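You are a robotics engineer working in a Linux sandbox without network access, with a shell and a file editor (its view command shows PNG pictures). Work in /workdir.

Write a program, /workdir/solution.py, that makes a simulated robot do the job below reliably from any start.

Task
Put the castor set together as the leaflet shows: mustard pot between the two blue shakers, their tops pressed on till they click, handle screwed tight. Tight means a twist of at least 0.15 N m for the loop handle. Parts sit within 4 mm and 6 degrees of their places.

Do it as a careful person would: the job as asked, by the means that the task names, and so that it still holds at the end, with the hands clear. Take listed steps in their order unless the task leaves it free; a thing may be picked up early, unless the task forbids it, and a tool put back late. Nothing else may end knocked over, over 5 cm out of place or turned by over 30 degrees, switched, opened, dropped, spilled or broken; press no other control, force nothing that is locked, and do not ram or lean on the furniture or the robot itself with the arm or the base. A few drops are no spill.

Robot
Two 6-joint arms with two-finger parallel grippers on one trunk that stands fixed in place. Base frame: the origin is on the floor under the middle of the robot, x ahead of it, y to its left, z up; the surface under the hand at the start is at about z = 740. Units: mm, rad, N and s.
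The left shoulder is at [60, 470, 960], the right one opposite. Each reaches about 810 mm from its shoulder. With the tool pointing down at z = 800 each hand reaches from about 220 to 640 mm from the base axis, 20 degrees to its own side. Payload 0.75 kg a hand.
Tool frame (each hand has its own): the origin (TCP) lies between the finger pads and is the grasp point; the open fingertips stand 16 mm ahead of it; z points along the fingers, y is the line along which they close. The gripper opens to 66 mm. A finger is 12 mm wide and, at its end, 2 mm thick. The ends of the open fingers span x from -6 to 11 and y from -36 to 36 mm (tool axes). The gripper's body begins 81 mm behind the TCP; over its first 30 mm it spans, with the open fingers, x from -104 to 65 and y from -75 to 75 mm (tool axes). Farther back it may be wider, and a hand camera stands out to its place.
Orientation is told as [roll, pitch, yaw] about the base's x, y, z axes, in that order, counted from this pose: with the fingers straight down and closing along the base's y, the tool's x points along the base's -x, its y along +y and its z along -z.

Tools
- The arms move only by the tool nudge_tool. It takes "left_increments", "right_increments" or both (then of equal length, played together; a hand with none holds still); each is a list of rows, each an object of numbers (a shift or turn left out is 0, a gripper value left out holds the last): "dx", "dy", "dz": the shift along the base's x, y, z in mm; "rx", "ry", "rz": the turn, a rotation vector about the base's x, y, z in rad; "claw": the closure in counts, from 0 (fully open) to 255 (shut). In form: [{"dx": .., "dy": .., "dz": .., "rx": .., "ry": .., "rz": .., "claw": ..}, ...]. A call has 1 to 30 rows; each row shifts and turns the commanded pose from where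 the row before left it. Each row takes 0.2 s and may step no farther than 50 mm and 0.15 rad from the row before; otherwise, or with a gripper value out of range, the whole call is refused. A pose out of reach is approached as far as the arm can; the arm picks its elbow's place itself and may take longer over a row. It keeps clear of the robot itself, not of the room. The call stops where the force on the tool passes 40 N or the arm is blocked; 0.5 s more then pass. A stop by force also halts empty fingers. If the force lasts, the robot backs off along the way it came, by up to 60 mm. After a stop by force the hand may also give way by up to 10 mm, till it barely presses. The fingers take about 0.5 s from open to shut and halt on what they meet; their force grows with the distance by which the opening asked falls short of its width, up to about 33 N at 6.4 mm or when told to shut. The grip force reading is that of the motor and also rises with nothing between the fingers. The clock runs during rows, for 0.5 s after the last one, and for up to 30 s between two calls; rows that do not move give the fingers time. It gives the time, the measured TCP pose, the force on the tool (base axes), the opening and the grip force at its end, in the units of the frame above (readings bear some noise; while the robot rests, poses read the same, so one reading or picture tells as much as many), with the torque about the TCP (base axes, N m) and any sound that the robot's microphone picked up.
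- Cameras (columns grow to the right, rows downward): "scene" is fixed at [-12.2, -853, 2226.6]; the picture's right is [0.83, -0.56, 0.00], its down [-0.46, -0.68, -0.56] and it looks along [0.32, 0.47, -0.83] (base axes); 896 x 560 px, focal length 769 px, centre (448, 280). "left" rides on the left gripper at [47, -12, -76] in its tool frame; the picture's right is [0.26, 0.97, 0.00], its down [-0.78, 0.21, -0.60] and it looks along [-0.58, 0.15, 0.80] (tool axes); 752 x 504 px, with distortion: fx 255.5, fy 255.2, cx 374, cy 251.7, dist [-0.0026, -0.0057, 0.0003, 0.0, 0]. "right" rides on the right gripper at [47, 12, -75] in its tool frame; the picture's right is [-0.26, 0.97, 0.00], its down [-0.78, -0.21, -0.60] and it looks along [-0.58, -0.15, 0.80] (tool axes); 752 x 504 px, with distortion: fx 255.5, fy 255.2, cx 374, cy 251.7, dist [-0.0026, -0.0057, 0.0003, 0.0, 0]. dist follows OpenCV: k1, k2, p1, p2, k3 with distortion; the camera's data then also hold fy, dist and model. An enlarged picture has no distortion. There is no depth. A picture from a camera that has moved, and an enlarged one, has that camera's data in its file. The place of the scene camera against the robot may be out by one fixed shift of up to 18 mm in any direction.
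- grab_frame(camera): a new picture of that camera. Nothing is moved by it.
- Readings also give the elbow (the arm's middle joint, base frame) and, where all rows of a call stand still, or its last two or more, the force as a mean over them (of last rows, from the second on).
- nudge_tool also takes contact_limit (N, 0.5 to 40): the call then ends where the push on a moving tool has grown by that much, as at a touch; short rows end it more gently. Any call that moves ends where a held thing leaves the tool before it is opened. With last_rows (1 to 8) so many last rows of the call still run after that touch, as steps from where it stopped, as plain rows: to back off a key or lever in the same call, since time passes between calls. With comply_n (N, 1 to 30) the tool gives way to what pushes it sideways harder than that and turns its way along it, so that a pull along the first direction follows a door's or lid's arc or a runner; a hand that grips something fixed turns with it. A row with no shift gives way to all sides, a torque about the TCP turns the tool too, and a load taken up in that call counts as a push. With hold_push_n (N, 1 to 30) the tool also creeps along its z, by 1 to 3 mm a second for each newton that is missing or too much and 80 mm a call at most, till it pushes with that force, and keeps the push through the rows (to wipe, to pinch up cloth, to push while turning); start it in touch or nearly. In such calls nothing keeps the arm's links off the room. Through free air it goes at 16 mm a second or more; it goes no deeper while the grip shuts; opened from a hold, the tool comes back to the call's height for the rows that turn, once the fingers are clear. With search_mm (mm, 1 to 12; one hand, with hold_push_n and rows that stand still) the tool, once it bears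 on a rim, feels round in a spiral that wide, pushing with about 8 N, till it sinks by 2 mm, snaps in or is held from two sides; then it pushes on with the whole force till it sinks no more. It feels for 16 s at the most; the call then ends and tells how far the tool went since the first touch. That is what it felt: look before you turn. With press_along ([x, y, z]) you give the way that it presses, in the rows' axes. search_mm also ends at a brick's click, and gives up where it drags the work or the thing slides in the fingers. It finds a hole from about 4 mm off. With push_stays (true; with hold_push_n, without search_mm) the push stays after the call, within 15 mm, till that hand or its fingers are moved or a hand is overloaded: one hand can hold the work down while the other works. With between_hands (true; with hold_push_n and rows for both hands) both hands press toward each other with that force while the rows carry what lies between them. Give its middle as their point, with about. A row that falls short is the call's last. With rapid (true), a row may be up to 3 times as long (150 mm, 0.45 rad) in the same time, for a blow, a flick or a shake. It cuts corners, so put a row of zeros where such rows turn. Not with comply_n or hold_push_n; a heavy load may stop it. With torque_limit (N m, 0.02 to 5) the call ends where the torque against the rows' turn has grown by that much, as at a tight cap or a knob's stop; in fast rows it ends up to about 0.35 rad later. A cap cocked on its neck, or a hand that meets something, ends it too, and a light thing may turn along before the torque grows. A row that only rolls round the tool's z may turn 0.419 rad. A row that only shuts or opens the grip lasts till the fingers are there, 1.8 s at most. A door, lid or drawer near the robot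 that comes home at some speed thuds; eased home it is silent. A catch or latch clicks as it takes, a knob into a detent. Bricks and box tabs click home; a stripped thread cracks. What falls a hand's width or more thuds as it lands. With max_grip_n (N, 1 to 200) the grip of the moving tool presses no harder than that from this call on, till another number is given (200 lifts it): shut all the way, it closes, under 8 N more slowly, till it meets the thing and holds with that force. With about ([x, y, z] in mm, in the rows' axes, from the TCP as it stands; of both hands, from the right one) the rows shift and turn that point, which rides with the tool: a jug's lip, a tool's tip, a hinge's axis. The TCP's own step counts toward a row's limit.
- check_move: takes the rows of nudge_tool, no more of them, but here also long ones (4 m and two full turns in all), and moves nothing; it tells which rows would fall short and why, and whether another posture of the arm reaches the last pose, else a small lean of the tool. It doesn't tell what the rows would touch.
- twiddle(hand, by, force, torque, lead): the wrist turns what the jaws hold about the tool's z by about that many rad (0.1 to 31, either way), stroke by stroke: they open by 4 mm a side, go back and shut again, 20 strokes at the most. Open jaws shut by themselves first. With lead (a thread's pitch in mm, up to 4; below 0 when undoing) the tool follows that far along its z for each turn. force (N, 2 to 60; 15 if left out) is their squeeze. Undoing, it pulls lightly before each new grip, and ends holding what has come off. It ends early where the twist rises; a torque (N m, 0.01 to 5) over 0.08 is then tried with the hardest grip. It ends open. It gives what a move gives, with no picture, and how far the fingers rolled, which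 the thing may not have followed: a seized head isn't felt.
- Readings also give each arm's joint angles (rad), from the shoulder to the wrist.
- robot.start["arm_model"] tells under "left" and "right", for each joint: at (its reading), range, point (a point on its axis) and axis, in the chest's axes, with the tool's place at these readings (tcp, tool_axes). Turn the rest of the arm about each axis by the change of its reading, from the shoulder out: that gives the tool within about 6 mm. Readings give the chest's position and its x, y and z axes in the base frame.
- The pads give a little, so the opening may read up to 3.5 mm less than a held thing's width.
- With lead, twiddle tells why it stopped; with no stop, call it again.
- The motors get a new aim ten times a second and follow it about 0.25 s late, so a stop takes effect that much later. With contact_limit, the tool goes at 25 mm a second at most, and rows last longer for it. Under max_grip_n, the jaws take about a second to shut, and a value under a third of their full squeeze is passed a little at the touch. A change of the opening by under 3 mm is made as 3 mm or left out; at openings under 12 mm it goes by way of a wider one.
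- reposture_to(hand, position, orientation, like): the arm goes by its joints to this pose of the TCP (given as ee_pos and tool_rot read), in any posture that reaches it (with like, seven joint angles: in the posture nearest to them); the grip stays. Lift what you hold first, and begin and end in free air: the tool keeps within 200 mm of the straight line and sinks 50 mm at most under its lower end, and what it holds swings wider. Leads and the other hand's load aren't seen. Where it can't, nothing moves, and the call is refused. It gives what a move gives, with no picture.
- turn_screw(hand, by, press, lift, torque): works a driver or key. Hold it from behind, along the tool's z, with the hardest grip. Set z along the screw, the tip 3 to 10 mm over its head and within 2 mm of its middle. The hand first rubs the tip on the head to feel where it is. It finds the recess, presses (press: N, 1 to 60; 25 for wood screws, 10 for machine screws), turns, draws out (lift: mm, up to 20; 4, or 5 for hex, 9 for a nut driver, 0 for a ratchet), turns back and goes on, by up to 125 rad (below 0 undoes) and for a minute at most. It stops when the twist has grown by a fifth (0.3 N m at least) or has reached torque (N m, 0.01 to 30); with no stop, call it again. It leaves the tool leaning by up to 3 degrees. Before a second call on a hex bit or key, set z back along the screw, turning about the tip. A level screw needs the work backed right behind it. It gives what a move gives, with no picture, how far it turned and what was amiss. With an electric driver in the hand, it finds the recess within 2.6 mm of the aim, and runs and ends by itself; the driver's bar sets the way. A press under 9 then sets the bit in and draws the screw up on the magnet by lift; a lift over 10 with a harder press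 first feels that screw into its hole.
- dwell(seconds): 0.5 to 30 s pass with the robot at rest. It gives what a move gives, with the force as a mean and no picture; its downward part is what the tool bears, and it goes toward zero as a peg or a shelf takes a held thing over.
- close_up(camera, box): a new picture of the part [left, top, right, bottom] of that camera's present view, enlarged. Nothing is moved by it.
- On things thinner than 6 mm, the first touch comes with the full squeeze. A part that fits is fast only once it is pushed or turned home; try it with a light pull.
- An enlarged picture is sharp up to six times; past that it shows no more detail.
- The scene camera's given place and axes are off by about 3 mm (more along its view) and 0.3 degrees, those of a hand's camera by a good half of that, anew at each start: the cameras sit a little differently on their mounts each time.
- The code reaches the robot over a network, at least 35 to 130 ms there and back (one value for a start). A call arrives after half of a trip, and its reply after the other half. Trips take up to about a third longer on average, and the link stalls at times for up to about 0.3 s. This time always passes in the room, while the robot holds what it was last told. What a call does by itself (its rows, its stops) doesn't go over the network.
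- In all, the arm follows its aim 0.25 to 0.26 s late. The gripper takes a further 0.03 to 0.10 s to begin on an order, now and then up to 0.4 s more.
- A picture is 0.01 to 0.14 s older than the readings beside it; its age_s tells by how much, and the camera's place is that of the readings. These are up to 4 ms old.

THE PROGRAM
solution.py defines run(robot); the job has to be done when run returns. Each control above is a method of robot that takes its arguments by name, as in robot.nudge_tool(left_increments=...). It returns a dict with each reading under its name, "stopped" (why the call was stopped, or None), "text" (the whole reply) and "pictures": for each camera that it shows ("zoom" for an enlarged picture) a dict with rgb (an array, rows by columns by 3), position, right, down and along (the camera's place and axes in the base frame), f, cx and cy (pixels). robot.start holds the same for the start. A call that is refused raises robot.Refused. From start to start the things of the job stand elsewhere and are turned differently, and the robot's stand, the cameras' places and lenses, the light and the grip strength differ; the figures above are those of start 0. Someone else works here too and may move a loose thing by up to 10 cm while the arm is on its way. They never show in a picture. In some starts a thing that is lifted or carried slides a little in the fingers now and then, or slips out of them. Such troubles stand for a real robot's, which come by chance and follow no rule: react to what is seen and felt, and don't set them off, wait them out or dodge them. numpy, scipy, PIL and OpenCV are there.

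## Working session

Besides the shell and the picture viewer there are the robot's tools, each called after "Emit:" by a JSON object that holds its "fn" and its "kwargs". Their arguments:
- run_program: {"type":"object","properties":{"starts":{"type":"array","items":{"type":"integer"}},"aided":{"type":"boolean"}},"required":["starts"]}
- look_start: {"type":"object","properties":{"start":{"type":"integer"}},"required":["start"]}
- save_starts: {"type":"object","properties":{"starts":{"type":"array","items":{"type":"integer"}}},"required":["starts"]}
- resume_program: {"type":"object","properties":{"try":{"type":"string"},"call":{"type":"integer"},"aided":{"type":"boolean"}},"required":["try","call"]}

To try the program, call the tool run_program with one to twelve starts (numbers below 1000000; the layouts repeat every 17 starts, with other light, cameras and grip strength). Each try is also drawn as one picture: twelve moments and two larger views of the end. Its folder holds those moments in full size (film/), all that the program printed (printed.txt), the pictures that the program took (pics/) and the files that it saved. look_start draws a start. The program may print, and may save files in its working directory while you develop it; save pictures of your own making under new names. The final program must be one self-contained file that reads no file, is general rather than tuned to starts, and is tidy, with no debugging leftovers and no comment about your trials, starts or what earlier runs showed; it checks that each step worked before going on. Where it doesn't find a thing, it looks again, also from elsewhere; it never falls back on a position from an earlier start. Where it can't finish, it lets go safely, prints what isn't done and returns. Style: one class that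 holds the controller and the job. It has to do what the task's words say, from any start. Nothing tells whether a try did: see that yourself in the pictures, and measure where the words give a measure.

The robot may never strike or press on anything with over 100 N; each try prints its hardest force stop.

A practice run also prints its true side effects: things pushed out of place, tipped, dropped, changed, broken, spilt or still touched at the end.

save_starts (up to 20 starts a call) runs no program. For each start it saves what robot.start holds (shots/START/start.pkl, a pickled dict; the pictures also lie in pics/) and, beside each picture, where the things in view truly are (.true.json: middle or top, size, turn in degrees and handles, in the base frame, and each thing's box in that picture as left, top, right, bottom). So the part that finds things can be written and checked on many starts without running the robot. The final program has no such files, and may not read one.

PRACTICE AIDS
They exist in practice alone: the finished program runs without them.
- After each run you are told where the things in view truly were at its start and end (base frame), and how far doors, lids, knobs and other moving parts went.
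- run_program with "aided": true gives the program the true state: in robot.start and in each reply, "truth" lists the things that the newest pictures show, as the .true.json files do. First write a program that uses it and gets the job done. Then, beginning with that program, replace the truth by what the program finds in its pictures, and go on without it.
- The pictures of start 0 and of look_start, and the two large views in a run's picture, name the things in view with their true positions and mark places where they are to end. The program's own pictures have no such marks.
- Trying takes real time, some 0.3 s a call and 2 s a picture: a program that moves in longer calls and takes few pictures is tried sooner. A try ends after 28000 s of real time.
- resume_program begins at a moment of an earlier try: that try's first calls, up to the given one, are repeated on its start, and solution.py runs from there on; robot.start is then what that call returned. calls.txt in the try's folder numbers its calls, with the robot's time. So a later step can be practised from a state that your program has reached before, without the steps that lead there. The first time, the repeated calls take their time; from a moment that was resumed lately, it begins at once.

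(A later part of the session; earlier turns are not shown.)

Emit:
{"fn": "run_program", "kwargs": {"starts": [23,25,31,32,33,41,43,38,46,54,34,45]}}

```text
start 23: the program ran to its end; ended at 1683 s after 1143 calls; force stops 0; side effects: none; picture: runs/036_start23/film.png
truly, at the start (base frame, mm): castor stand middle [492.0, 107.0, 787.0], turned -89.0 degrees; ring frame middle [417.0, 309.0, 761.0], turned 57.0 degrees; red cruet middle [592.0, -40.0, 795.0], turned -1.0 degrees; glass stopper middle [544.0, -263.0, 758.0], turned -88.0 degrees; red cruet middle [677.0, 31.0, 783.0], turned 78.0 degrees; glass stopper middle [632.0, -145.0, 769.0], turned -36.0 degrees; blue shaker middle [515.0, -32.0, 786.0], turned 46.0 degrees; blue shaker middle [507.0, -108.0, 786.0], turned -89.0 degrees; yellow mustard pot middle [570.0, -196.0, 778.0], turned 114.0 degrees; mustard lid middle [438.0, -188.0, 765.0], turned -94.0 degrees; shaker top middle [436.0, -40.0, 760.0], turned -89.0 degrees; shaker top middle [437.0, -110.0, 760.0], turned -89.0 degrees; loop handle middle [494.0, 503.0, 756.0], turned -124.0 degrees; purple felt board middle [502.0, 107.0, 752.0], turned -89.0 degrees; castor set leaflet middle [782.0, 36.0, 873.0], turned -92.0 degrees
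truly, at the end (base frame, mm): castor stand middle [436.0, 144.0, 787.0], turned -89.0 degrees; ring frame middle [436.0, 150.0, 803.0], turned 179.0 degrees; red cruet middle [381.0, 163.0, 809.0], turned 62.0 degrees; glass stopper middle [381.0, 162.0, 863.0], turned 77.0 degrees; red cruet middle [436.0, 201.0, 809.0], turned 57.0 degrees; glass stopper middle [435.0, 201.0, 863.0], turned 22.0 degrees; blue shaker middle [401.0, 99.0, 800.0], turned 61.0 degrees; blue shaker middle [490.0, 160.0, 800.0], turned -150.0 degrees; yellow mustard pot middle [470.0, 98.0, 792.0], turned 121.0 degrees; mustard lid middle [470.0, 97.0, 830.0], turned -149.0 degrees; shaker top middle [401.0, 99.0, 839.0], turned -34.0 degrees; shaker top middle [490.0, 160.0, 839.0], turned -114.0 degrees; loop handle middle [436.0, 144.0, 871.0], turned 122.0 degrees
Trouble: the left arm was stopped: stopped in row 6 (left hand): the held thing left the tool; the commanded pose is now the measured one
The castor set is put together.

start 25: the program ran to its end; ended at 1497 s after 1003 calls; force stops 0; side effects: none; picture: runs/036_start25/film.png
truly, at the start (base frame, mm): castor stand middle [403.0, -22.0, 787.0], turned 107.0 degrees; ring frame middle [486.0, 217.0, 761.0], turned -141.0 degrees; red cruet middle [655.0, 168.0, 795.0], turned -121.0 degrees; glass stopper middle [482.0, -283.0, 769.0], turned -58.0 degrees; red cruet middle [650.0, 1.0, 795.0], turned 102.0 degrees; glass stopper middle [591.0, -397.0, 769.0], turned 84.0 degrees; blue shaker middle [535.0, -156.0, 786.0], turned -89.0 degrees; blue shaker middle [537.0, -226.0, 786.0], turned -89.0 degrees; yellow mustard pot middle [600.0, -288.0, 778.0], turned -149.0 degrees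; mustard lid middle [549.0, -16.0, 765.0], turned -19.0 degrees; shaker top middle [465.0, -158.0, 760.0], turned -89.0 degrees; shaker top middle [467.0, -228.0, 760.0], turned -89.0 degrees; loop handle middle [536.0, 403.0, 755.0], turned 136.0 degrees; purple felt board middle [532.0, -11.0, 752.0], turned -89.0 degrees
truly, at the end (base frame, mm): castor stand middle [449.0, -15.0, 787.0], turned 103.0 degrees; ring frame middle [446.0, -11.0, 803.0], turned -140.0 degrees; red cruet middle [481.0, 33.0, 809.0], turned -106.0 degrees; glass stopper middle [506.0, -30.0, 863.0], turned 46.0 degrees; red cruet middle [506.0, -30.0, 809.0], turned 137.0 degrees; glass stopper middle [481.0, 33.0, 863.0], turned 159.0 degrees; blue shaker middle [455.0, -72.0, 800.0], turned -68.0 degrees; blue shaker middle [414.0, 28.0, 800.0], turned -156.0 degrees; yellow mustard pot middle [398.0, -37.0, 792.0], turned -164.0 degrees; mustard lid middle [398.0, -36.0, 830.0], turned -4.0 degrees; shaker top middle [455.0, -72.0, 839.0], turned -14.0 degrees; shaker top middle [414.0, 28.0, 839.0], turned -35.0 degrees; loop handle middle [449.0, -15.0, 871.0], turned 77.0 degrees
Trouble: the cruet is not in the fingers as it should be
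The castor set is put together.

start 31: the program ran to its end; ended at 1151 s after 745 calls; force stops 0; side effects: none; picture: runs/036_start31/film.png
truly, at the start (base frame, mm): castor stand middle [531.0, 75.0, 787.0], turned -94.0 degrees; ring frame middle [557.0, 273.0, 761.0], turned -91.0 degrees; red cruet middle [538.0, -205.0, 795.0], turned 166.0 degrees; glass stopper middle [564.0, -307.0, 769.0], turned -18.0 degrees; red cruet middle [651.0, -151.0, 795.0], turned -126.0 degrees; glass stopper middle [529.0, -385.0, 749.0], turned -5.0 degrees; blue shaker middle [532.0, -70.0, 786.0], turned -94.0 degrees; blue shaker middle [527.0, -140.0, 786.0], turned -94.0 degrees; yellow mustard pot middle [597.0, -224.0, 778.0], turned -94.0 degrees; mustard lid middle [625.0, -317.0, 765.0], turned 123.0 degrees; shaker top middle [473.0, -53.0, 760.0], turned -128.0 degrees; shaker top middle [458.0, -135.0, 760.0], turned -94.0 degrees; loop handle middle [576.0, 449.0, 757.0], turned -24.0 degrees; purple felt board middle [541.0, 75.0, 752.0], turned -94.0 degrees
truly, at the end (base frame, mm): castor stand middle [530.0, 76.0, 787.0], turned -94.0 degrees; ring frame middle [528.0, 70.0, 803.0], turned -20.0 degrees; red cruet middle [473.0, 76.0, 809.0], turned -132.0 degrees; glass stopper middle [473.0, 75.0, 863.0], turned -38.0 degrees; red cruet middle [511.0, 20.0, 809.0], turned -115.0 degrees; glass stopper middle [512.0, 21.0, 863.0], turned 138.0 degrees; blue shaker middle [575.0, 38.0, 800.0], turned -14.0 degrees; blue shaker middle [513.0, 130.0, 800.0], turned 166.0 degrees; yellow mustard pot middle [577.0, 108.0, 792.0], turned -142.0 degrees; mustard lid middle [292.0, 5.0, 756.0], turned 146.0 degrees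; shaker top middle [513.0, 130.0, 839.0], turned 179.0 degrees; shaker top middle [575.0, 38.0, 839.0], turned -113.0 degrees; loop handle middle [576.0, 449.0, 757.0], turned -24.0 degrees
Trouble: the fingers did not get the shaker
Trouble: no hand can bring the top to its seat
Trouble: no hand can bring the top to its seat
Trouble: no hand can bring the top to its seat
Trouble: no hand can bring the top to its seat
Trouble: no hand can bring the top to its seat
Not done: the top is not in its seat; the lid is not in its seat; the handle is not in its seat; the handle is not tight

start 32: the program ran to its end; ended at 1414 s after 932 calls; force stops 0; side effects: none; picture: runs/036_start32/film.png
truly, at the start (base frame, mm): castor stand middle [516.0, -177.0, 787.0], turned -7.0 degrees; ring frame middle [512.0, 56.0, 761.0], turned -4.0 degrees; red cruet middle [450.0, -432.0, 795.0], turned 14.0 degrees; glass stopper middle [644.0, -306.0, 769.0], turned -73.0 degrees; red cruet middle [672.0, -162.0, 795.0], turned -83.0 degrees; glass stopper middle [475.0, -659.0, 749.0], turned -22.0 degrees; blue shaker middle [548.0, -305.0, 786.0], turned -91.0 degrees; blue shaker middle [547.0, -375.0, 786.0], turned -91.0 degrees; yellow mustard pot middle [631.0, -460.0, 778.0], turned -108.0 degrees; mustard lid middle [404.0, -323.0, 760.0], turned 133.0 degrees; shaker top middle [478.0, -303.0, 760.0], turned -91.0 degrees; shaker top middle [477.0, -373.0, 760.0], turned -91.0 degrees; loop handle middle [565.0, 266.0, 755.0], turned 133.0 degrees; purple felt board middle [551.0, -160.0, 752.0], turned -91.0 degrees
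truly, at the end (base frame, mm): castor stand middle [516.0, -176.0, 787.0], turned -8.0 degrees; ring frame middle [512.0, -178.0, 803.0], turned -65.0 degrees; red cruet middle [466.0, -199.0, 809.0], turned -97.0 degrees; glass stopper middle [467.0, -199.0, 863.0], turned -114.0 degrees; red cruet middle [479.0, -133.0, 809.0], turned -139.0 degrees; glass stopper middle [479.0, -132.0, 863.0], turned -69.0 degrees; blue shaker middle [524.0, -232.0, 800.0], turned 81.0 degrees; blue shaker middle [545.0, -125.0, 800.0], turned -51.0 degrees; yellow mustard pot middle [571.0, -187.0, 792.0], turned -93.0 degrees; mustard lid middle [571.0, -186.0, 830.0], turned -28.0 degrees; shaker top middle [545.0, -125.0, 840.0], turned -129.0 degrees; shaker top middle [524.0, -232.0, 839.0], turned -86.0 degrees; loop handle middle [516.0, -176.0, 871.0], turned 96.0 degrees
Trouble: the fingers did not get the handle
Trouble: the handle is not in the fingers as it should be
The castor set is put together.

start 33: the program ran to its end; ended at 1383 s after 976 calls; force stops 0; side effects: none; picture: runs/036_start33/film.png
truly, at the start (base frame, mm): castor stand middle [546.0, -65.0, 787.0], turned 85.0 degrees; ring frame middle [468.0, 133.0, 761.0], turned -86.0 degrees; red cruet middle [492.0, -350.0, 795.0], turned -98.0 degrees; glass stopper middle [621.0, -203.0, 769.0], turned 22.0 degrees; red cruet middle [622.0, -266.0, 795.0], turned -20.0 degrees; glass stopper middle [552.0, -430.0, 769.0], turned -20.0 degrees; blue shaker middle [502.0, -200.0, 786.0], turned 6.0 degrees; blue shaker middle [502.0, -281.0, 786.0], turned -86.0 degrees; yellow mustard pot middle [582.0, -355.0, 778.0], turned -86.0 degrees; mustard lid middle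 [602.0, -419.0, 765.0], turned 22.0 degrees; shaker top middle [409.0, -206.0, 760.0], turned 97.0 degrees; shaker top middle [432.0, -286.0, 760.0], turned -86.0 degrees; loop handle middle [455.0, 313.0, 757.0], turned -147.0 degrees; purple felt board middle [487.0, -66.0, 752.0], turned -86.0 degrees
truly, at the end (base frame, mm): castor stand middle [546.0, -56.0, 787.0], turned 81.0 degrees; ring frame middle [543.0, -61.0, 803.0], turned -31.0 degrees; red cruet middle [490.0, -42.0, 809.0], turned 46.0 degrees; glass stopper middle [490.0, -41.0, 863.0], turned 53.0 degrees; red cruet middle [516.0, -105.0, 809.0], turned -8.0 degrees; glass stopper middle [517.0, -105.0, 863.0], turned 48.0 degrees; blue shaker middle [583.0, -99.0, 800.0], turned 119.0 degrees; blue shaker middle [539.0, 2.0, 800.0], turned -153.0 degrees; yellow mustard pot middle [597.0, -35.0, 792.0], turned 40.0 degrees; mustard lid middle [597.0, -36.0, 830.0], turned -10.0 degrees; shaker top middle [539.0, 2.0, 839.0], turned 60.0 degrees; shaker top middle [583.0, -99.0, 839.0], turned 34.0 degrees; loop handle middle [546.0, -56.0, 871.0], turned -16.0 degrees
The castor set is put together.

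start 41: the program ran to its end; ended at 1332 s after 880 calls; force stops 0; side effects: none; picture: runs/036_start41/film.png
truly, at the start (base frame, mm): castor stand middle [467.0, 93.0, 787.0], turned -86.0 degrees; ring frame middle [601.0, 291.0, 761.0], turned 177.0 degrees; red cruet middle [598.0, -316.0, 795.0], turned -100.0 degrees; glass stopper middle [595.0, -380.0, 760.0], turned -147.0 degrees; red cruet middle [663.0, -164.0, 795.0], turned 14.0 degrees; glass stopper middle [478.0, -211.0, 769.0], turned -41.0 degrees; blue shaker middle [534.0, -95.0, 786.0], turned -90.0 degrees; blue shaker middle [534.0, -165.0, 786.0], turned -90.0 degrees; yellow mustard pot middle [608.0, -246.0, 778.0], turned -90.0 degrees; mustard lid middle [407.0, -72.0, 765.0], turned -104.0 degrees; shaker top middle [464.0, -95.0, 760.0], turned -90.0 degrees; shaker top middle [464.0, -165.0, 760.0], turned -90.0 degrees; loop handle middle [548.0, 412.0, 757.0], turned 20.0 degrees; purple felt board middle [534.0, 50.0, 752.0], turned -90.0 degrees
truly, at the end (base frame, mm): castor stand middle [466.0, 94.0, 787.0], turned -86.0 degrees; ring frame middle [469.0, 98.0, 803.0], turned 146.0 degrees; red cruet middle [412.0, 74.0, 809.0], turned -146.0 degrees; glass stopper middle [412.0, 74.0, 863.0], turned -141.0 degrees; red cruet middle [466.0, 36.0, 809.0], turned 49.0 degrees; glass stopper middle [467.0, 36.0, 863.0], turned -103.0 degrees; blue shaker middle [521.0, 76.0, 800.0], turned -137.0 degrees; blue shaker middle [431.0, 137.0, 800.0], turned 144.0 degrees; yellow mustard pot middle [498.0, 141.0, 792.0], turned 31.0 degrees; mustard lid middle [497.0, 142.0, 830.0], turned -125.0 degrees; shaker top middle [431.0, 137.0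, 839.0], turned -158.0 degrees; shaker top middle [521.0, 76.0, 839.0], turned -114.0 degrees; loop handle middle [466.0, 94.0, 871.0], turned -29.0 degrees
The castor set is put together.

start 43: the program ran to its end; ended at 1434 s after 936 calls; force stops 0; side effects: none; picture: runs/036_start43/film.png
truly, at the start (base frame, mm): castor stand middle [535.0, 141.0, 787.0], turned -88.0 degrees; ring frame middle [531.0, 341.0, 761.0], turned -88.0 degrees; red cruet middle [671.0, 79.0, 795.0], turned 178.0 degrees; glass stopper middle [556.0, -189.0, 769.0], turned -141.0 degrees; red cruet middle [651.0, -23.0, 795.0], turned 113.0 degrees; glass stopper middle [575.0, -268.0, 769.0], turned 26.0 degrees; blue shaker middle [565.0, 2.0, 786.0], turned -3.0 degrees; blue shaker middle [553.0, -87.0, 786.0], turned 70.0 degrees; yellow mustard pot middle [632.0, -150.0, 778.0], turned -88.0 degrees; mustard lid middle [413.0, -88.0, 760.0], turned -163.0 degrees; shaker top middle [481.0, -6.0, 760.0], turned -88.0 degrees; shaker top middle [484.0, -76.0, 760.0], turned -88.0 degrees; loop handle middle [531.0, 486.0, 805.0], turned -88.0 degrees; purple felt board middle [545.0, 141.0, 752.0], turned -88.0 degrees
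truly, at the end (base frame, mm): castor stand middle [528.0, 154.0, 787.0], turned -83.0 degrees; ring frame middle [526.0, 149.0, 803.0], turned -9.0 degrees; red cruet middle [470.0, 146.0, 809.0], turned 161.0 degrees; glass stopper middle [517.0, 98.0, 863.0], turned -92.0 degrees; red cruet middle [517.0, 98.0, 809.0], turned 98.0 degrees; blue shaker middle [577.0, 127.0, 800.0], turned 148.0 degrees; blue shaker middle [501.0, 206.0, 800.0], turned 26.0 degrees; yellow mustard pot middle [567.0, 194.0, 792.0], turned -99.0 degrees; mustard lid middle [566.0, 194.0, 830.0], turned -112.0 degrees; shaker top middle [501.0, 206.0, 839.0], turned -158.0 degrees; shaker top middle [577.0, 127.0, 839.0], turned -83.0 degrees; loop handle middle [528.0, 154.0, 871.0], turned -104.0 degrees
The castor set is put together.

start 38: the program ran to its end; ended at 1597 s after 1040 calls; force stops 0; side effects: none; picture: runs/036_start38/film.png
truly, at the start (base frame, mm): castor stand middle [459.0, -33.0, 787.0], turned 100.0 degrees; ring frame middle [590.0, 185.0, 761.0], turned -88.0 degrees; red cruet middle [689.0, -92.0, 795.0], turned 60.0 degrees; glass stopper middle [465.0, -207.0, 769.0], turned 117.0 degrees; red cruet middle [787.0, -305.0, 760.0], turned -82.0 degrees; glass stopper middle [664.0, -395.0, 769.0], turned -55.0 degrees; blue shaker middle [564.0, -169.0, 786.0], turned -92.0 degrees; blue shaker middle [583.0, -224.0, 786.0], turned -84.0 degrees; yellow mustard pot middle [666.0, -296.0, 778.0], turned -84.0 degrees; mustard lid middle [655.0, -222.0, 765.0], turned 173.0 degrees; shaker top middle [506.0, -161.0, 760.0], turned -84.0 degrees; shaker top middle [513.0, -231.0, 760.0], turned -84.0 degrees; loop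 handle middle [522.0, 318.0, 757.0], turned 62.0 degrees; purple felt board middle [561.0, -10.0, 752.0], turned -84.0 degrees
truly, at the end (base frame, mm): castor stand middle [478.0, -30.0, 787.0], turned 96.0 degrees; ring frame middle [472.0, -32.0, 803.0], turned -85.0 degrees; red cruet middle [527.0, -60.0, 809.0], turned 27.0 degrees; glass stopper middle [466.0, -88.0, 863.0], turned -120.0 degrees; red cruet middle [466.0, -88.0, 809.0], turned -157.0 degrees; glass stopper middle [527.0, -59.0, 863.0], turned 133.0 degrees; blue shaker middle [520.0, 6.0, 800.0], turned -120.0 degrees; blue shaker middle [422.0, -37.0, 800.0], turned -56.0 degrees; yellow mustard pot middle [455.0, 20.0, 792.0], turned -20.0 degrees; mustard lid middle [456.0, 21.0, 830.0], turned -164.0 degrees; shaker top middle [520.0, 6.0, 840.0], turned -156.0 degrees; shaker top middle [422.0, -37.0, 839.0], turned -132.0 degrees; loop handle middle [478.0, -30.0, 871.0], turned 55.0 degrees
Trouble: the right arm was stopped: stopped in row 13 (right hand): the held thing left the tool; the commanded pose is now the measured one
Trouble: the right arm was stopped: stopped in row 19 (right hand): the held thing left the tool; the commanded pose is now the measured one
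Trouble: the left arm was stopped: stopped in row 6 (left hand): the held thing left the tool; the commanded pose is now the measured one
The castor set is put together.

start 46: the program ran to its end; ended at 1521 s after 979 calls; force stops 0; side effects: none; picture: runs/036_start46/film.png
truly, at the start (base frame, mm): castor stand middle [534.0, 49.0, 787.0], turned -91.0 degrees; ring frame middle [514.0, 274.0, 761.0], turned 172.0 degrees; red cruet middle [355.0, 82.0, 760.0], turned 85.0 degrees; glass stopper middle [428.0, -154.0, 769.0], turned -12.0 degrees; red cruet middle [715.0, -121.0, 781.0], turned 144.0 degrees; glass stopper middle [555.0, -301.0, 769.0], turned 138.0 degrees; blue shaker middle [541.0, -96.0, 786.0], turned -91.0 degrees; blue shaker middle [540.0, -166.0, 786.0], turned -91.0 degrees; yellow mustard pot middle [629.0, -231.0, 778.0], turned 135.0 degrees; mustard lid middle [405.0, -398.0, 756.0], turned -92.0 degrees; shaker top middle [471.0, -95.0, 760.0], turned -91.0 degrees; shaker top middle [470.0, -165.0, 760.0], turned -91.0 degrees; loop handle middle [536.0, 440.0, 757.0], turned -58.0 degrees; purple felt board middle [544.0, 49.0, 752.0], turned -91.0 degrees
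truly, at the end (base frame, mm): castor stand middle [527.0, 49.0, 787.0], turned -94.0 degrees; ring frame middle [533.0, 51.0, 803.0], turned 109.0 degrees; red cruet middle [528.0, 106.0, 809.0], turned -155.0 degrees; glass stopper middle [473.0, 67.0, 863.0], turned 88.0 degrees; red cruet middle [472.0, 66.0, 809.0], turned -170.0 degrees; glass stopper middle [528.0, 106.0, 863.0], turned -128.0 degrees; blue shaker middle [582.0, 68.0, 800.0], turned -145.0 degrees; blue shaker middle [495.0, 1.0, 800.0], turned -152.0 degrees; yellow mustard pot middle [561.0, 5.0, 792.0], turned 177.0 degrees; mustard lid middle [560.0, 5.0, 830.0], turned -132.0 degrees; shaker top middle [495.0, 1.0, 839.0], turned -24.0 degrees; shaker top middle [582.0, 68.0, 839.0], turned 117.0 degrees; loop handle middle [527.0, 49.0, 871.0], turned 58.0 degrees
Trouble: the pot is no longer where it was
The castor set is put together.

start 54: the program ran to its end; ended at 1189 s after 831 calls; force stops 0; side effects: none; picture: runs/036_start54/film.png
truly, at the start (base frame, mm): castor stand middle [451.0, -59.0, 787.0], turned -87.0 degrees; ring frame middle [565.0, 156.0, 761.0], turned -90.0 degrees; red cruet middle [658.0, -192.0, 795.0], turned -16.0 degrees; glass stopper middle [598.0, -429.0, 758.0], turned -92.0 degrees; red cruet middle [634.0, -30.0, 795.0], turned -129.0 degrees; glass stopper middle [645.0, -287.0, 769.0], turned -97.0 degrees; blue shaker middle [568.0, -189.0, 786.0], turned -90.0 degrees; blue shaker middle [567.0, -259.0, 786.0], turned -90.0 degrees; yellow mustard pot middle [645.0, -348.0, 778.0], turned 57.0 degrees; mustard lid middle [625.0, -102.0, 765.0], turned 3.0 degrees; shaker top middle [498.0, -188.0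, 760.0], turned -90.0 degrees; shaker top middle [484.0, -278.0, 760.0], turned -126.0 degrees; loop handle middle [571.0, 301.0, 805.0], turned -90.0 degrees; purple felt board middle [569.0, -44.0, 752.0], turned -90.0 degrees
truly, at the end (base frame, mm): castor stand middle [485.0, -56.0, 787.0], turned -91.0 degrees; ring frame middle [480.0, -56.0, 803.0], turned -78.0 degrees; red cruet middle [538.0, -77.0, 809.0], turned -50.0 degrees; glass stopper middle [523.0, -11.0, 863.0], turned -43.0 degrees; red cruet middle [523.0, -11.0, 809.0], turned 179.0 degrees; glass stopper middle [538.0, -77.0, 863.0], turned -97.0 degrees; blue shaker middle [478.0, -110.0, 800.0], turned -109.0 degrees; blue shaker middle [457.0, -4.0, 800.0], turned -160.0 degrees; yellow mustard pot middle [430.0, -66.0, 792.0], turned 111.0 degrees; mustard lid middle [431.0, -66.0, 830.0], turned -74.0 degrees; shaker top middle [478.0, -110.0, 839.0], turned -137.0 degrees; shaker top middle [457.0, -4.0, 839.0], turned 131.0 degrees; loop handle middle [485.0, -56.0, 871.0], turned -84.0 degrees
The castor set is put together.

start 34: the program ran to its end; ended at 1413 s after 966 calls; force stops 0; side effects: none; picture: runs/036_start34/film.png
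truly, at the start (base frame, mm): castor stand middle [468.0, 8.0, 787.0], turned 86.0 degrees; ring frame middle [455.0, 204.0, 761.0], turned 89.0 degrees; red cruet middle [726.0, -341.0, 759.0], turned 98.0 degrees; glass stopper middle [576.0, -382.0, 769.0], turned -137.0 degrees; red cruet middle [405.0, -216.0, 795.0], turned -109.0 degrees; glass stopper middle [649.0, -194.0, 769.0], turned -71.0 degrees; blue shaker middle [521.0, -128.0, 786.0], turned -85.0 degrees; blue shaker middle [507.0, -181.0, 786.0], turned -174.0 degrees; yellow mustard pot middle [610.0, -270.0, 778.0], turned -85.0 degrees; mustard lid middle [667.0, -140.0, 760.0], turned -32.0 degrees; shaker top middle [452.0, -134.0, 760.0], turned -85.0 degrees; shaker top middle [458.0, -204.0, 760.0], turned -85.0 degrees; loop handle middle [456.0, 384.0, 757.0], turned -50.0 degrees; purple felt board middle [508.0, 17.0, 752.0], turned -85.0 degrees
truly, at the end (base frame, mm): castor stand middle [471.0, 6.0, 787.0], turned 83.0 degrees; ring frame middle [471.0, 11.0, 803.0], turned -180.0 degrees; red cruet middle [417.0, 23.0, 809.0], turned -150.0 degrees; glass stopper middle [437.0, -42.0, 863.0], turned -56.0 degrees; red cruet middle [437.0, -41.0, 809.0], turned -163.0 degrees; glass stopper middle [417.0, 23.0, 863.0], turned -66.0 degrees; blue shaker middle [505.0, -41.0, 800.0], turned -103.0 degrees; blue shaker middle [470.0, 62.0, 800.0], turned -132.0 degrees; yellow mustard pot middle [523.0, 23.0, 792.0], turned 14.0 degrees; mustard lid middle [524.0, 22.0, 830.0], turned 7.0 degrees; shaker top middle [505.0, -41.0, 839.0], turned -114.0 degrees; shaker top middle [470.0, 61.0, 840.0], turned -163.0 degrees; loop handle middle [471.0, 6.0, 871.0], turned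 -46.0 degrees
Trouble: the right arm was stopped: stopped in row 7 (right hand): the held thing left the tool; the commanded pose is now the measured one
The castor set is put together.

start 45: the program ran to its end; ended at 1526 s after 978 calls; force stops 0; side effects: none; picture: runs/036_start45/film.png
truly, at the start (base frame, mm): castor stand middle [413.0, 50.0, 787.0], turned -19.0 degrees; ring frame middle [533.0, 251.0, 761.0], turned -89.0 degrees; red cruet middle [718.0, 161.0, 782.0], turned 2.0 degrees; glass stopper middle [608.0, -367.0, 769.0], turned -142.0 degrees; red cruet middle [589.0, 29.0, 795.0], turned 163.0 degrees; glass stopper middle [649.0, -167.0, 769.0], turned -56.0 degrees; blue shaker middle [543.0, -93.0, 786.0], turned -89.0 degrees; blue shaker middle [545.0, -163.0, 786.0], turned -89.0 degrees; yellow mustard pot middle [609.0, -262.0, 778.0], turned 85.0 degrees; mustard lid middle [689.0, -240.0, 760.0], turned 19.0 degrees; shaker top middle [473.0, -94.0, 760.0], turned -89.0 degrees; shaker top middle [485.0, -173.0, 760.0], turned 152.0 degrees; loop handle middle [543.0, 378.0, 757.0], turned 83.0 degrees; purple felt board middle [541.0, 52.0, 752.0], turned -89.0 degrees
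truly, at the end (base frame, mm): castor stand middle [467.0, 47.0, 787.0], turned -18.0 degrees; ring frame middle [463.0, 43.0, 803.0], turned -46.0 degrees; red cruet middle [425.0, 7.0, 809.0], turned 112.0 degrees; glass stopper middle [416.0, 73.0, 863.0], turned -155.0 degrees; red cruet middle [416.0, 73.0, 809.0], turned 119.0 degrees; glass stopper middle [425.0, 6.0, 863.0], turned -65.0 degrees; blue shaker middle [491.0, -5.0, 800.0], turned -5.0 degrees; blue shaker middle [475.0, 102.0, 800.0], turned -20.0 degrees; yellow mustard pot middle [523.0, 54.0, 792.0], turned 162.0 degrees; mustard lid middle [523.0, 53.0, 830.0], turned 44.0 degrees; shaker top middle [491.0, -5.0, 839.0], turned -142.0 degrees; shaker top middle [475.0, 102.0, 839.0], turned 30.0 degrees; loop handle middle [467.0, 47.0, 871.0], turned -36.0 degrees
The castor set is put together.
```

```bash
cd /workdir; cat lg; grep -n "TROUBLE\|PLAN\|doubt\|heard" runs/036_start31/calls.log | cut -c1-190 | tail -40
```

```text
#!/bin/bash
# lg RUN : main comments of calls.log; lg RUN A B : all lines from call A to call B; lg RUN s : summary
for f in $(ls /workdir/runs/$1*/calls.log); do
if [ -z "$2" ]; then grep -E "#|stop|lick|thud|crack" $f | grep -vE "#   view|settled|unchecked|# found|CHECKP" | cut -c4-${W:-200}
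elif [ "$2" = s ]; then echo "== $f $(grep -E '^[0-9]+ nudge' $f | tail -1 | cut -d' ' -f1,4) $(grep CHECKP $f | tail -1| cut -d' ' -f8-)"; awk '/^[0-9]/{n=$1} /TROUBLE|RIM|doubt|thud|crack|stopped/{print n, $0}' $f | cut -c1-${W:-170} | head -${H:-14}; tail -1 $(dirname $f)/printed.txt
else awk -v a=$2 -v b=$3 '/^[0-9]/{n=$1} n>=a&&n<=b' $f | grep -v " pic " | cut -c1-${W:-260}; fi
done
129:   # PLAN frame left 1 0.16 pitch 30 18 [534.4  74.6 791.3] 0
214:   # PLAN cruet right 1 0.3 pitch -40 82 [521.2  19.  762.8] 0
273:   # PLAN cruet right 1 0.43 pitch -40 82 [478.8  68.7 763.3] 0
329:   # PLAN shaker left 1 2.26 pitch -70 48 [510.8 126.3 763.8] 0
343:   # TROUBLE the fingers did not get the shaker 
372:   # PLAN shaker right 2 3.62 pitch -10 48 [295.   5. 740.] 0
417:   # PLAN shaker left 1 1.1 pitch -10 48 [510.8 126.3 763.8] 0
479:   # PLAN shaker right 2 4.46 pitch -30 48 [295.   5. 740.] 0
515:   # PLAN shaker left 1 1.79 pitch -40 48 [584.1  46.5 763.4] 0
576:   # PLAN pot right 2 2.97 pitch -20 51 [ 295. -100.  740.] 0
609:   # PLAN pot left 1 0.4 pitch -30 51 [577.  113.2 763.3] 0
672:   # doubt top left 0.14 163 [ 0.3 -0.1  0.1] [466]
685:   # PLAN stopper right 1 1.31 pitch -80 30 [523.4  16.8 843.6] 0
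743:   # PLAN stopper right 1 0.43 pitch 50 30 [478.6  69.  844.1] 0
808:   # PLAN top left 1 1.0 pitch -50 11 [510.1 128.4 827.4] 0
864:591 nudge left=5 929.1 [508.4 138.4 866.9] F [-3.2, 2.4, 15.9] T [0.0, -0.18, 0.28] w 0.0 25.8  heard: snap
883:   # PLAN top left 1 2.64 pitch -50 11 [585.2  45.6 827.3] 0
934:635 nudge left=6 990.5 [583.4  56.1 867.2] F [-8.8, 3.3, 14.8] T [-0.22, -0.23, 0.27] w 0.0 23.9  heard: snap
950:   # doubt cruet scene 0.26 220 [-5.8  5.6  0.5] [642, 643]
951:   # doubt cruet scene 0.39 235 [-3.8  3.9  0.5] [642, 643]
952:   # doubt stopper scene 0.14 203 [ 4.5 -3.6 -0.1] [642, 643]
953:   # doubt stopper scene 0.5 200 [-2.5  4.5  0.8] [642, 643]
979:   # PLAN lid right 2 2.73 pitch -20 26 [295.   5. 740.] 0
1013:   # doubt top scene 0.5 204 [4.1 3.4 1.5] [683]
1063:   # TROUBLE no hand can bring the top to its seat 
1074:   # TROUBLE no hand can bring the top to its seat 
1081:   # TROUBLE no hand can bring the top to its seat 
1088:   # TROUBLE no hand can bring the top to its seat 
1095:   # TROUBLE no hand can bring the top to its seat 
```

View /workdir/runs/036_start43/film.png

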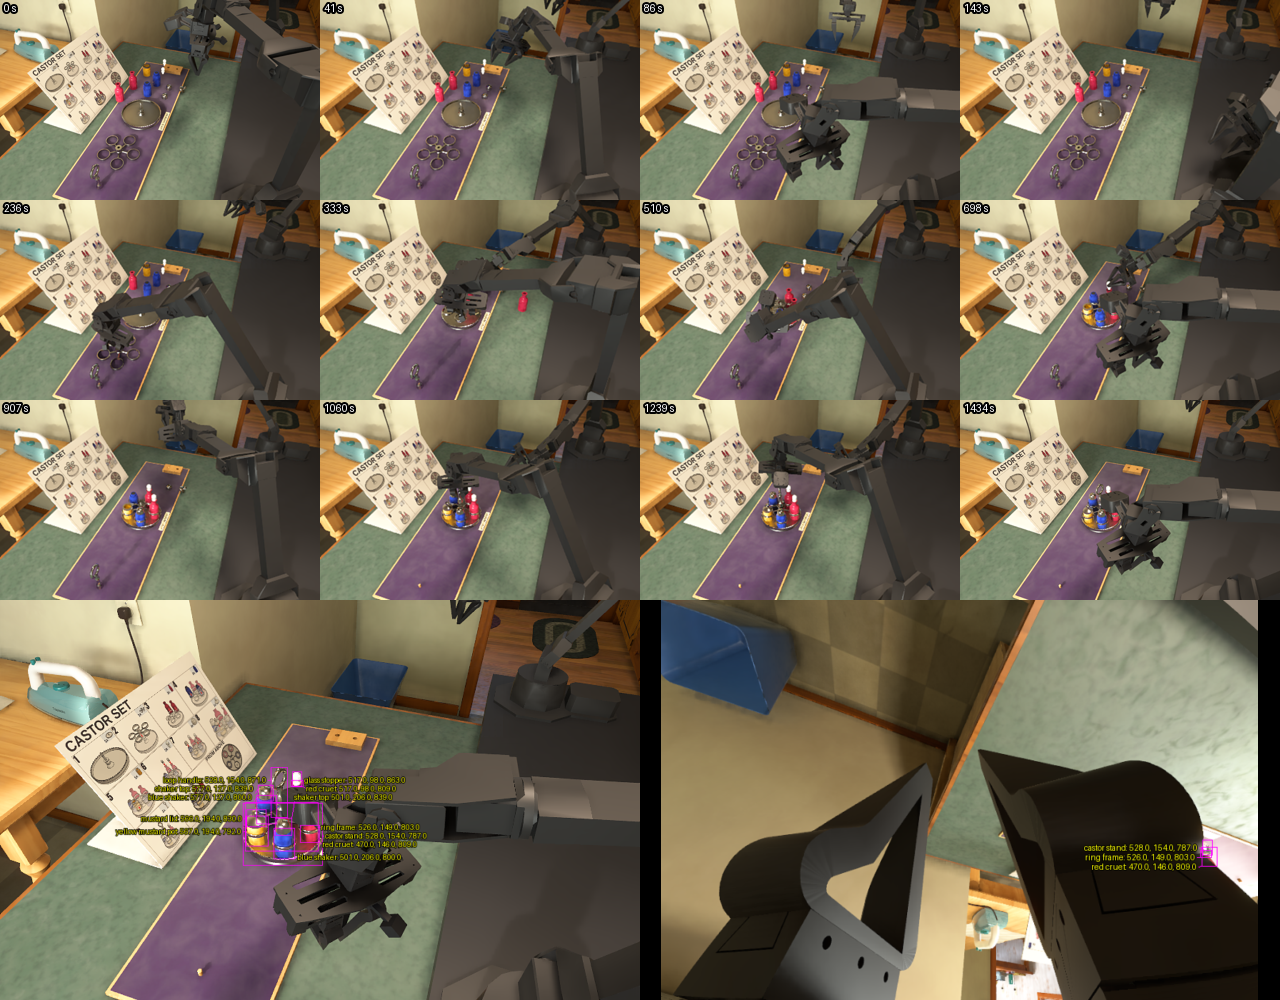

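```bash
cd /workdir; W=210 ./lg 036_start31 600 745 | grep -v "^[0-9]* nudge" | cut -c1-210; tail -12 runs/036_start43/calls.log | cut -c1-150
```

```text
   # unchecked stand shaker handle
   # CHECKPOINT  600 cpu 82 MB 346 15:25
   # PLAN top left 1 2.64 pitch -50 11 [585.2  45.6 827.3] 0
   # before grasp top 0.63 177 [ 1.9 -0.8 -0.4] [0. 0. 0.] [603]
   # settled 2 1.29 [-1.1 -0.  -1.3]
   # settled 1 0.61 [0.5 0.3 0.2]
   # host shaker 0.56 741 [-0.3  0.3  0.4]
   #   view left 611 0.55 301 [-0. -0.  0.]
   #   view scene 612 0.47 440 [0. 0. 0.]
   # held top 0.5 351 [-0.3  0.6 -3.4] [ 0.3 -0.3 -0.1] [611, 612]
   # host shaker 0.45 642 [ 0.1  0.2 -0.1]
   #   view left 614 0.49 287 [ 0.1  0.  -0. ]
   #   view scene 615 0.35 354 [-0.1 -0.  -0.1]
   # held top 0.52 350 [ 0.  -0.1 -0.2] [ 0.1 -0.2 -0.1] [614, 615]
   # settled 6 0.91 [-0.7  0.2 -0.6]
   # lowered 4 [-1.8  2.1  1.5]
   # lowered -2 [0.5 0.5 1.1]
   # settled 1 0.45 [ 0.4 -0.1  0.3]
   # press 4 [-0.4 -0.3  1.4] [-8.7, 3.4, 9.0] False
   # press 10 [0.4 2.3 0.2] [-8.8, 3.3, 14.8] True
   # press 15 [ -4.9  14.8 -39.4] [3.3, -1.4, 5.1] True
   # host shaker 0.26 518 [-6.8 -8.5  0.4]
   #   view left 640 0.3 163 [-0.1 -0.  -0.1]
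   #   view scene 641 0.22 359 [0.2 0.  0.1]
   # check top 0.61 [-7.1 -9.6 -1.2] 1.88 [640, 641]
   #   seat [ 0.1 -0.6 -0.2] 1.88
   # doubt cruet scene 0.26 220 [-5.8  5.6  0.5] [642, 643]
   # doubt cruet scene 0.39 235 [-3.8  3.9  0.5] [642, 643]
   # doubt stopper scene 0.14 203 [ 4.5 -3.6 -0.1] [642, 643]
   # doubt stopper scene 0.5 200 [-2.5  4.5  0.8] [642, 643]
   # unchecked stand shaker shaker pot handle
   # follow 2 0.68 [-1.2 -0.6  0.2] -6.35 None
   # where it was cruet 0.52
   #   seat [-0.8 -0.1 -0.7] 0.11
   # where it was cruet 0.49
   #   seat [-0.3  0.8 -0.8] 0.1
   # where it was stopper 0.48
   #   seat [ 0.8  0.2 -0.6] 0.33
   # where it was stopper 0.51
   #   seat [ 0.5 -0.8 -0.7] 0.52
   # CHECKPOINT  657 cpu 88 MB 346 15:27
   # PLAN lid right 2 2.73 pitch -20 26 [295.   5. 740.] 0
   # before grasp lid 0.55 468 [-0.2 -0.6  0.9] [-0. -0.  0.] [660, 661]
   # settled 2 0.82 [-0.6 -0.  -1.1]
   # settled 2 0.58 [ 0.5 -0.2 -0.1]
   # held lid 0.59 318 [ 0.5 -0.7 -0.6] [-0.  -0.5 -0. ] [671, 672]
   # settled 2 0.77 [-0.2  0.4  1.6]
   # lowered -3 [ 0.5 -0.   0.9]
   # set down 0.62 [295.4   5.1 757. ] 0.0 None
   # doubt top scene 0.5 204 [4.1 3.4 1.5] [683]
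   # unchecked shaker pot handle
   # follow 2 0.68 [0.7 0.3 0. ] 0.11 None
   # where it was top 0.6
   #   seat [ 4.7  4.  -0.2] 0.12
   # where it was top 0.61 0.59
   #   seat [ 4.9  4.2 -0.2] 0.45
   # found top 0.27 [717.4  65.  773.8] 63.4 None
   # CHECKPOINT  724 cpu 98 MB 346 15:30
   # TROUBLE no hand can bring the top to its seat 
725 dwell seconds=2 1122.4 [ 537.9  149.3 1066.7] F [-12.5, 7.1, -3.8] T [0.09, -0.03, -0.01] w 39.9 0.0 
   # unchecked stand shaker pot top
   # CHECKPOINT  732 cpu 100 MB 346 15:30
   # TROUBLE no hand can bring the top to its seat 
733 dwell seconds=2 1139.1 [ 298.2 -508.2 1018.6] F [9.6, 0.0, 1.5] T [-0.11, -0.27, -0.01] w 21.7 0.0 
   # unchecked stand shaker pot top
   # CHECKPOINT  736 cpu 101 MB 346 15:30
   # TROUBLE no hand can bring the top to its seat 
737 dwell seconds=2 1143.0 [ 297.6 -508.1 1018.4] F [8.4, -0.4, 0.8] T [-0.06, -0.19, -0.02] w 21.7 0.0 
   # unchecked stand shaker pot top
   # CHECKPOINT  740 cpu 102 MB 346 15:31
   # TROUBLE no hand can bring the top to its seat 
741 dwell seconds=2 1146.9 [ 297.1 -508.1 1018.2] F [7.4, -0.8, 0.5] T [-0.11, -0.17, 0.0] w 21.7 0.1 
   # unchecked stand shaker pot top
   # CHECKPOINT  744 cpu 103 MB 346 15:31
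   # TROUBLE no hand can bring the top to its seat 
745 dwell seconds=2 1150.8 [ 296.8 -507.9 1018.2] F [6.2, -0.2, -0.4] T [-0.04, -0.09, -0.01] w 21.7 0.0 
   # where it was top 0.53
   #   seat [ 0.2 -0.3  1.1] 0.55
   # where it was top 0.54
   #   seat [0.6 0.8 0.6] 0.42
   # where it was lid 0.38
   #   seat [-0.5 -0.5  0.3] 0.4
   # CHECKPOINT  931 cpu 98 MB 330 15:41
932 dwell seconds=2 1419.5 [ 596.5 -192.3 1002.4] F [-3.2, -0.6, 3.6] T [-0.1, 0.15, 0.17] w 26.1 0.2 
933 nudge left=8 1421.7 [ 407.5  217.9 1146.5] F [0.7, 0.2, -7.3] T [-0.27, -0.31, -0.08] w 21.6 0.1 
934 nudge right=8 1423.9 [ 589.2 -221.4 1022.6] F [19.9, 4.2, -0.9] T [0.12, -0.15, -0.26] w 26.1 0.1 
935 nudge left=26 1429.7 [ 298.4  505.7 1019. ] F [8.4, -0.6, 4.2] T [0.09, 0.1, 0.02] w 21.6 0.0 
936 nudge right=18 1433.9 [ 300.2 -507.8 1020.9] F [10.3, -2.5, 1.8] T [0.02, -0.31, 0.03] w 26.1 0.1 
```

```bash
cd /workdir; W=210 ./lg 036_start31 631 639; for d in runs/036_start*; do echo "== $d"; awk '/PLAN top/{print "  PLAN",$4,$8} /heard/{printf " {%s %s}", $(NF-1),$NF} /# press/{printf " | %s %s %s %s %s",$3,$4,$5,$6,($7~/\]/?$7:"")} /check top/{print ""}' $d/calls.log | tr -s ' ' | cut -c1-230; done
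```

```text
631 nudge left=8 984.2 [583.9  55.1 884.2] F [-21.8, 11.6, 1.6] T [-0.09, -0.18, 0.24] w 0.0 23.9 
632 nudge left=3 985.4 [583.5  54.  872.1] F [-16.8, 9.6, 4.6] T [0.12, 0.15, -0.27] w 0.0 23.8 
   # settled 1 0.45 [ 0.4 -0.1  0.3]
633 nudge left=5 987.0 [582.2  52.3 868.6] F [-1.1, 0.0, 6.1] T [0.04, 0.13, -0.18] w 0.0 23.5 
634 nudge left=6 988.8 [582.8  53.8 868.2] F [-8.7, 3.4, 9.0] T [-0.15, -0.25, 0.3] w 0.0 23.7 
   # press 4 [-0.4 -0.3  1.4] [-8.7, 3.4, 9.0] False
635 nudge left=6 990.5 [583.4  56.1 867.2] F [-8.8, 3.3, 14.8] T [-0.22, -0.23, 0.27] w 0.0 23.9  heard: snap
   # press 10 [0.4 2.3 0.2] [-8.8, 3.3, 14.8] True
636 nudge left=5 992.1 [578.6  67.5 828.2] F [3.3, -1.4, 5.1] T [-0.1, -0.15, 0.28] w 0.0 24.2 
   # press 15 [ -4.9  14.8 -39.4] [3.3, -1.4, 5.1] True
637 nudge left=4 993.5 [578.5  67.9 827.8] F [-9.4, 4.4, 0.5] T [0.03, -0.22, 0.2] w 0.0 24.0 
638 nudge left=10 996.0 [579.   65.7 882.2] F [14.1, -7.5, -6.7] T [-0.02, -0.21, 0.21] w 0.0 24.0 
639 nudge left=2 max_grip_n=200 997.3 [579.1  65.7 883.8] F [22.5, -12.0, -6.1] T [0.0, 0.13, -0.19] w 39.9 0.1 
== runs/036_start23
 PLAN left -30
 | 4 [ 0.1 1.3 -0.6] {heard: snap} | 10 [-0.4 2.5 -1.1] | 15 [-0.9 2.9 -1.3] 
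 PLAN left -50
 | 4 [-1.4 0. 0.2] {heard: snap} | 10 [-1. 3.8 -0.5] | 15 [-1.1 5.6 -0.7] 
== runs/036_start25
 PLAN right 10
 | 4 [-1.1 -1.8 -1. ] | 10 [-1.1 -1.3 -1.6] | 15 [-1.6 -0.8 -1.9] {heard: snap} | 19 [-0.8 -1.4 -3. ]
 PLAN right -20
 | 4 [-0.9 -1.4 -0.8] | 10 [-1.3 -1.6 -1.2] {heard: snap} | 15 [-0.8 -2.3 -2.2] 
== runs/036_start31
 PLAN left -50
 | 4 [-0.6 0.5 0.8] {heard: snap} | 10 [0. 2.7 0.1] | 15 [ 0. 4. -0.4]
 PLAN left -50
 | 4 [-0.4 -0.3 1.4] {heard: snap} | 10 [0.4 2.3 0.2] | 15 [ -4.9 14.8 -39.4]
== runs/036_start32
 PLAN right 0
 | 4 [-0.9 -0.3 -0.8] | 10 [-0.5 0.1 -1.2] {heard: snap} | 15 [-0.7 -0.5 -2.2] 
 PLAN right -20
 {heard: snap} | 4 [2.1 1.4 0.2] | 10 [1.9 1.1 0.3] | 15 [ 1.8 1.2 
== runs/036_start33
 PLAN right -50
 | 4 [ 0.7 -2.3 0.6] {heard: snap} | 10 [ 0.9 -5.1 -0.6] | 15 [ 1.3 -9.3 
 PLAN right 30
 | 4 [-0.1 -1.5 -1.5] | 10 [-0.2 -1.8 -1.7] {heard: snap} | 15 [ 0. -2.3 
== runs/036_start34
 PLAN right -30
 | 4 [ 0.8 -2.3 -0.7] | 10 [ 1.1 -3.2 -1.2] {heard: snap} | 15 [ 0.8 -2.7 -1.6]
 PLAN right 30
 {heard: snap} | 4 [-1.6 -0.7 -1.3] | 10 [-1.4 -0.2 -1.8] | 15 [-1.4 0.1 -2.1] 
== runs/036_start38
 PLAN right -10
 | 4 [-0.4 0.8 -2.2] | 10 [-0.2 -0.1 -2.8] {heard: snap} | 15 [-0.4 0.5 -3.4] 
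 PLAN right 40
 {heard: snap} | 4 [-2.1 -0.3 -2.1] | 10 [-2.4 -0.4 -2.2] | 15 [-2.4 -0.4 -2.4] 
== runs/036_start41
 PLAN left -50
 {heard: snap} | 4 [-3.1 0.9 -0.2] | 10 [-4.5 4. -2.5] | 15 [-5.1 5.8 -4.3] 
 PLAN right 0
 PLAN left -20
 | 4 [ 0.2 1.1 -1.2] | 10 [-0.3 1.9 -1.9] {heard: snap} | 15 [-0.4 2.1 -2.5] 
== runs/036_start43
 PLAN left 30
 | 4 [ 0.8 0.9 -1.3] | 10 [ 0.7 2.5 -2.3] {heard: snap} | 15 [ 1.1 2.1 -2.9]
 PLAN left -40
 | 4 [-2. 0.4 1. ] {heard: snap} | 10 [-2.3 1. -0.1] | 15 [-1.9 0.7 -0.4] 
== runs/036_start45
 PLAN right -30
 | 4 [ 0.2 -2. 0.6] | 10 [ 0.4 -2.2 -0.3] {heard: snap} | 15 [ 0.5 -2.4 -0.7]
 PLAN right 0
 PLAN left 10
 | 4 [-1.2 1.9 0.2] | 10 [-1.3 1.9 -0.1] {heard: snap} | 15 [-2.1 1.6 -1. ]
== runs/036_start46
 PLAN right -30
 | 4 [ 1.7 -0.3 -0.9] {heard: snap} | 10 [ 0.4 -1.3 -1.9] | 15 [ 0.6 -0.3 
 PLAN right 0
 PLAN left 30
 | 4 [-0.8 1.1 -1.3] {heard: snap} | 10 [-1.2 1. -2.6] | 15 [-1.7 1.2 -2.5] 
== runs/036_start54
 PLAN right 10
 | 4 [-0. -0.4 0. ] {heard: snap} | 10 [-0.1 -0.9 -1. ] | 15 [-0.1 -1. -1. ]
 PLAN right -20
 | 4 [-0.6 -0.5 0.7] | 10 [-1.5 -1.5 0.2] {heard: snap} | 15 [-1.6 -1.7 -0.2] 
```

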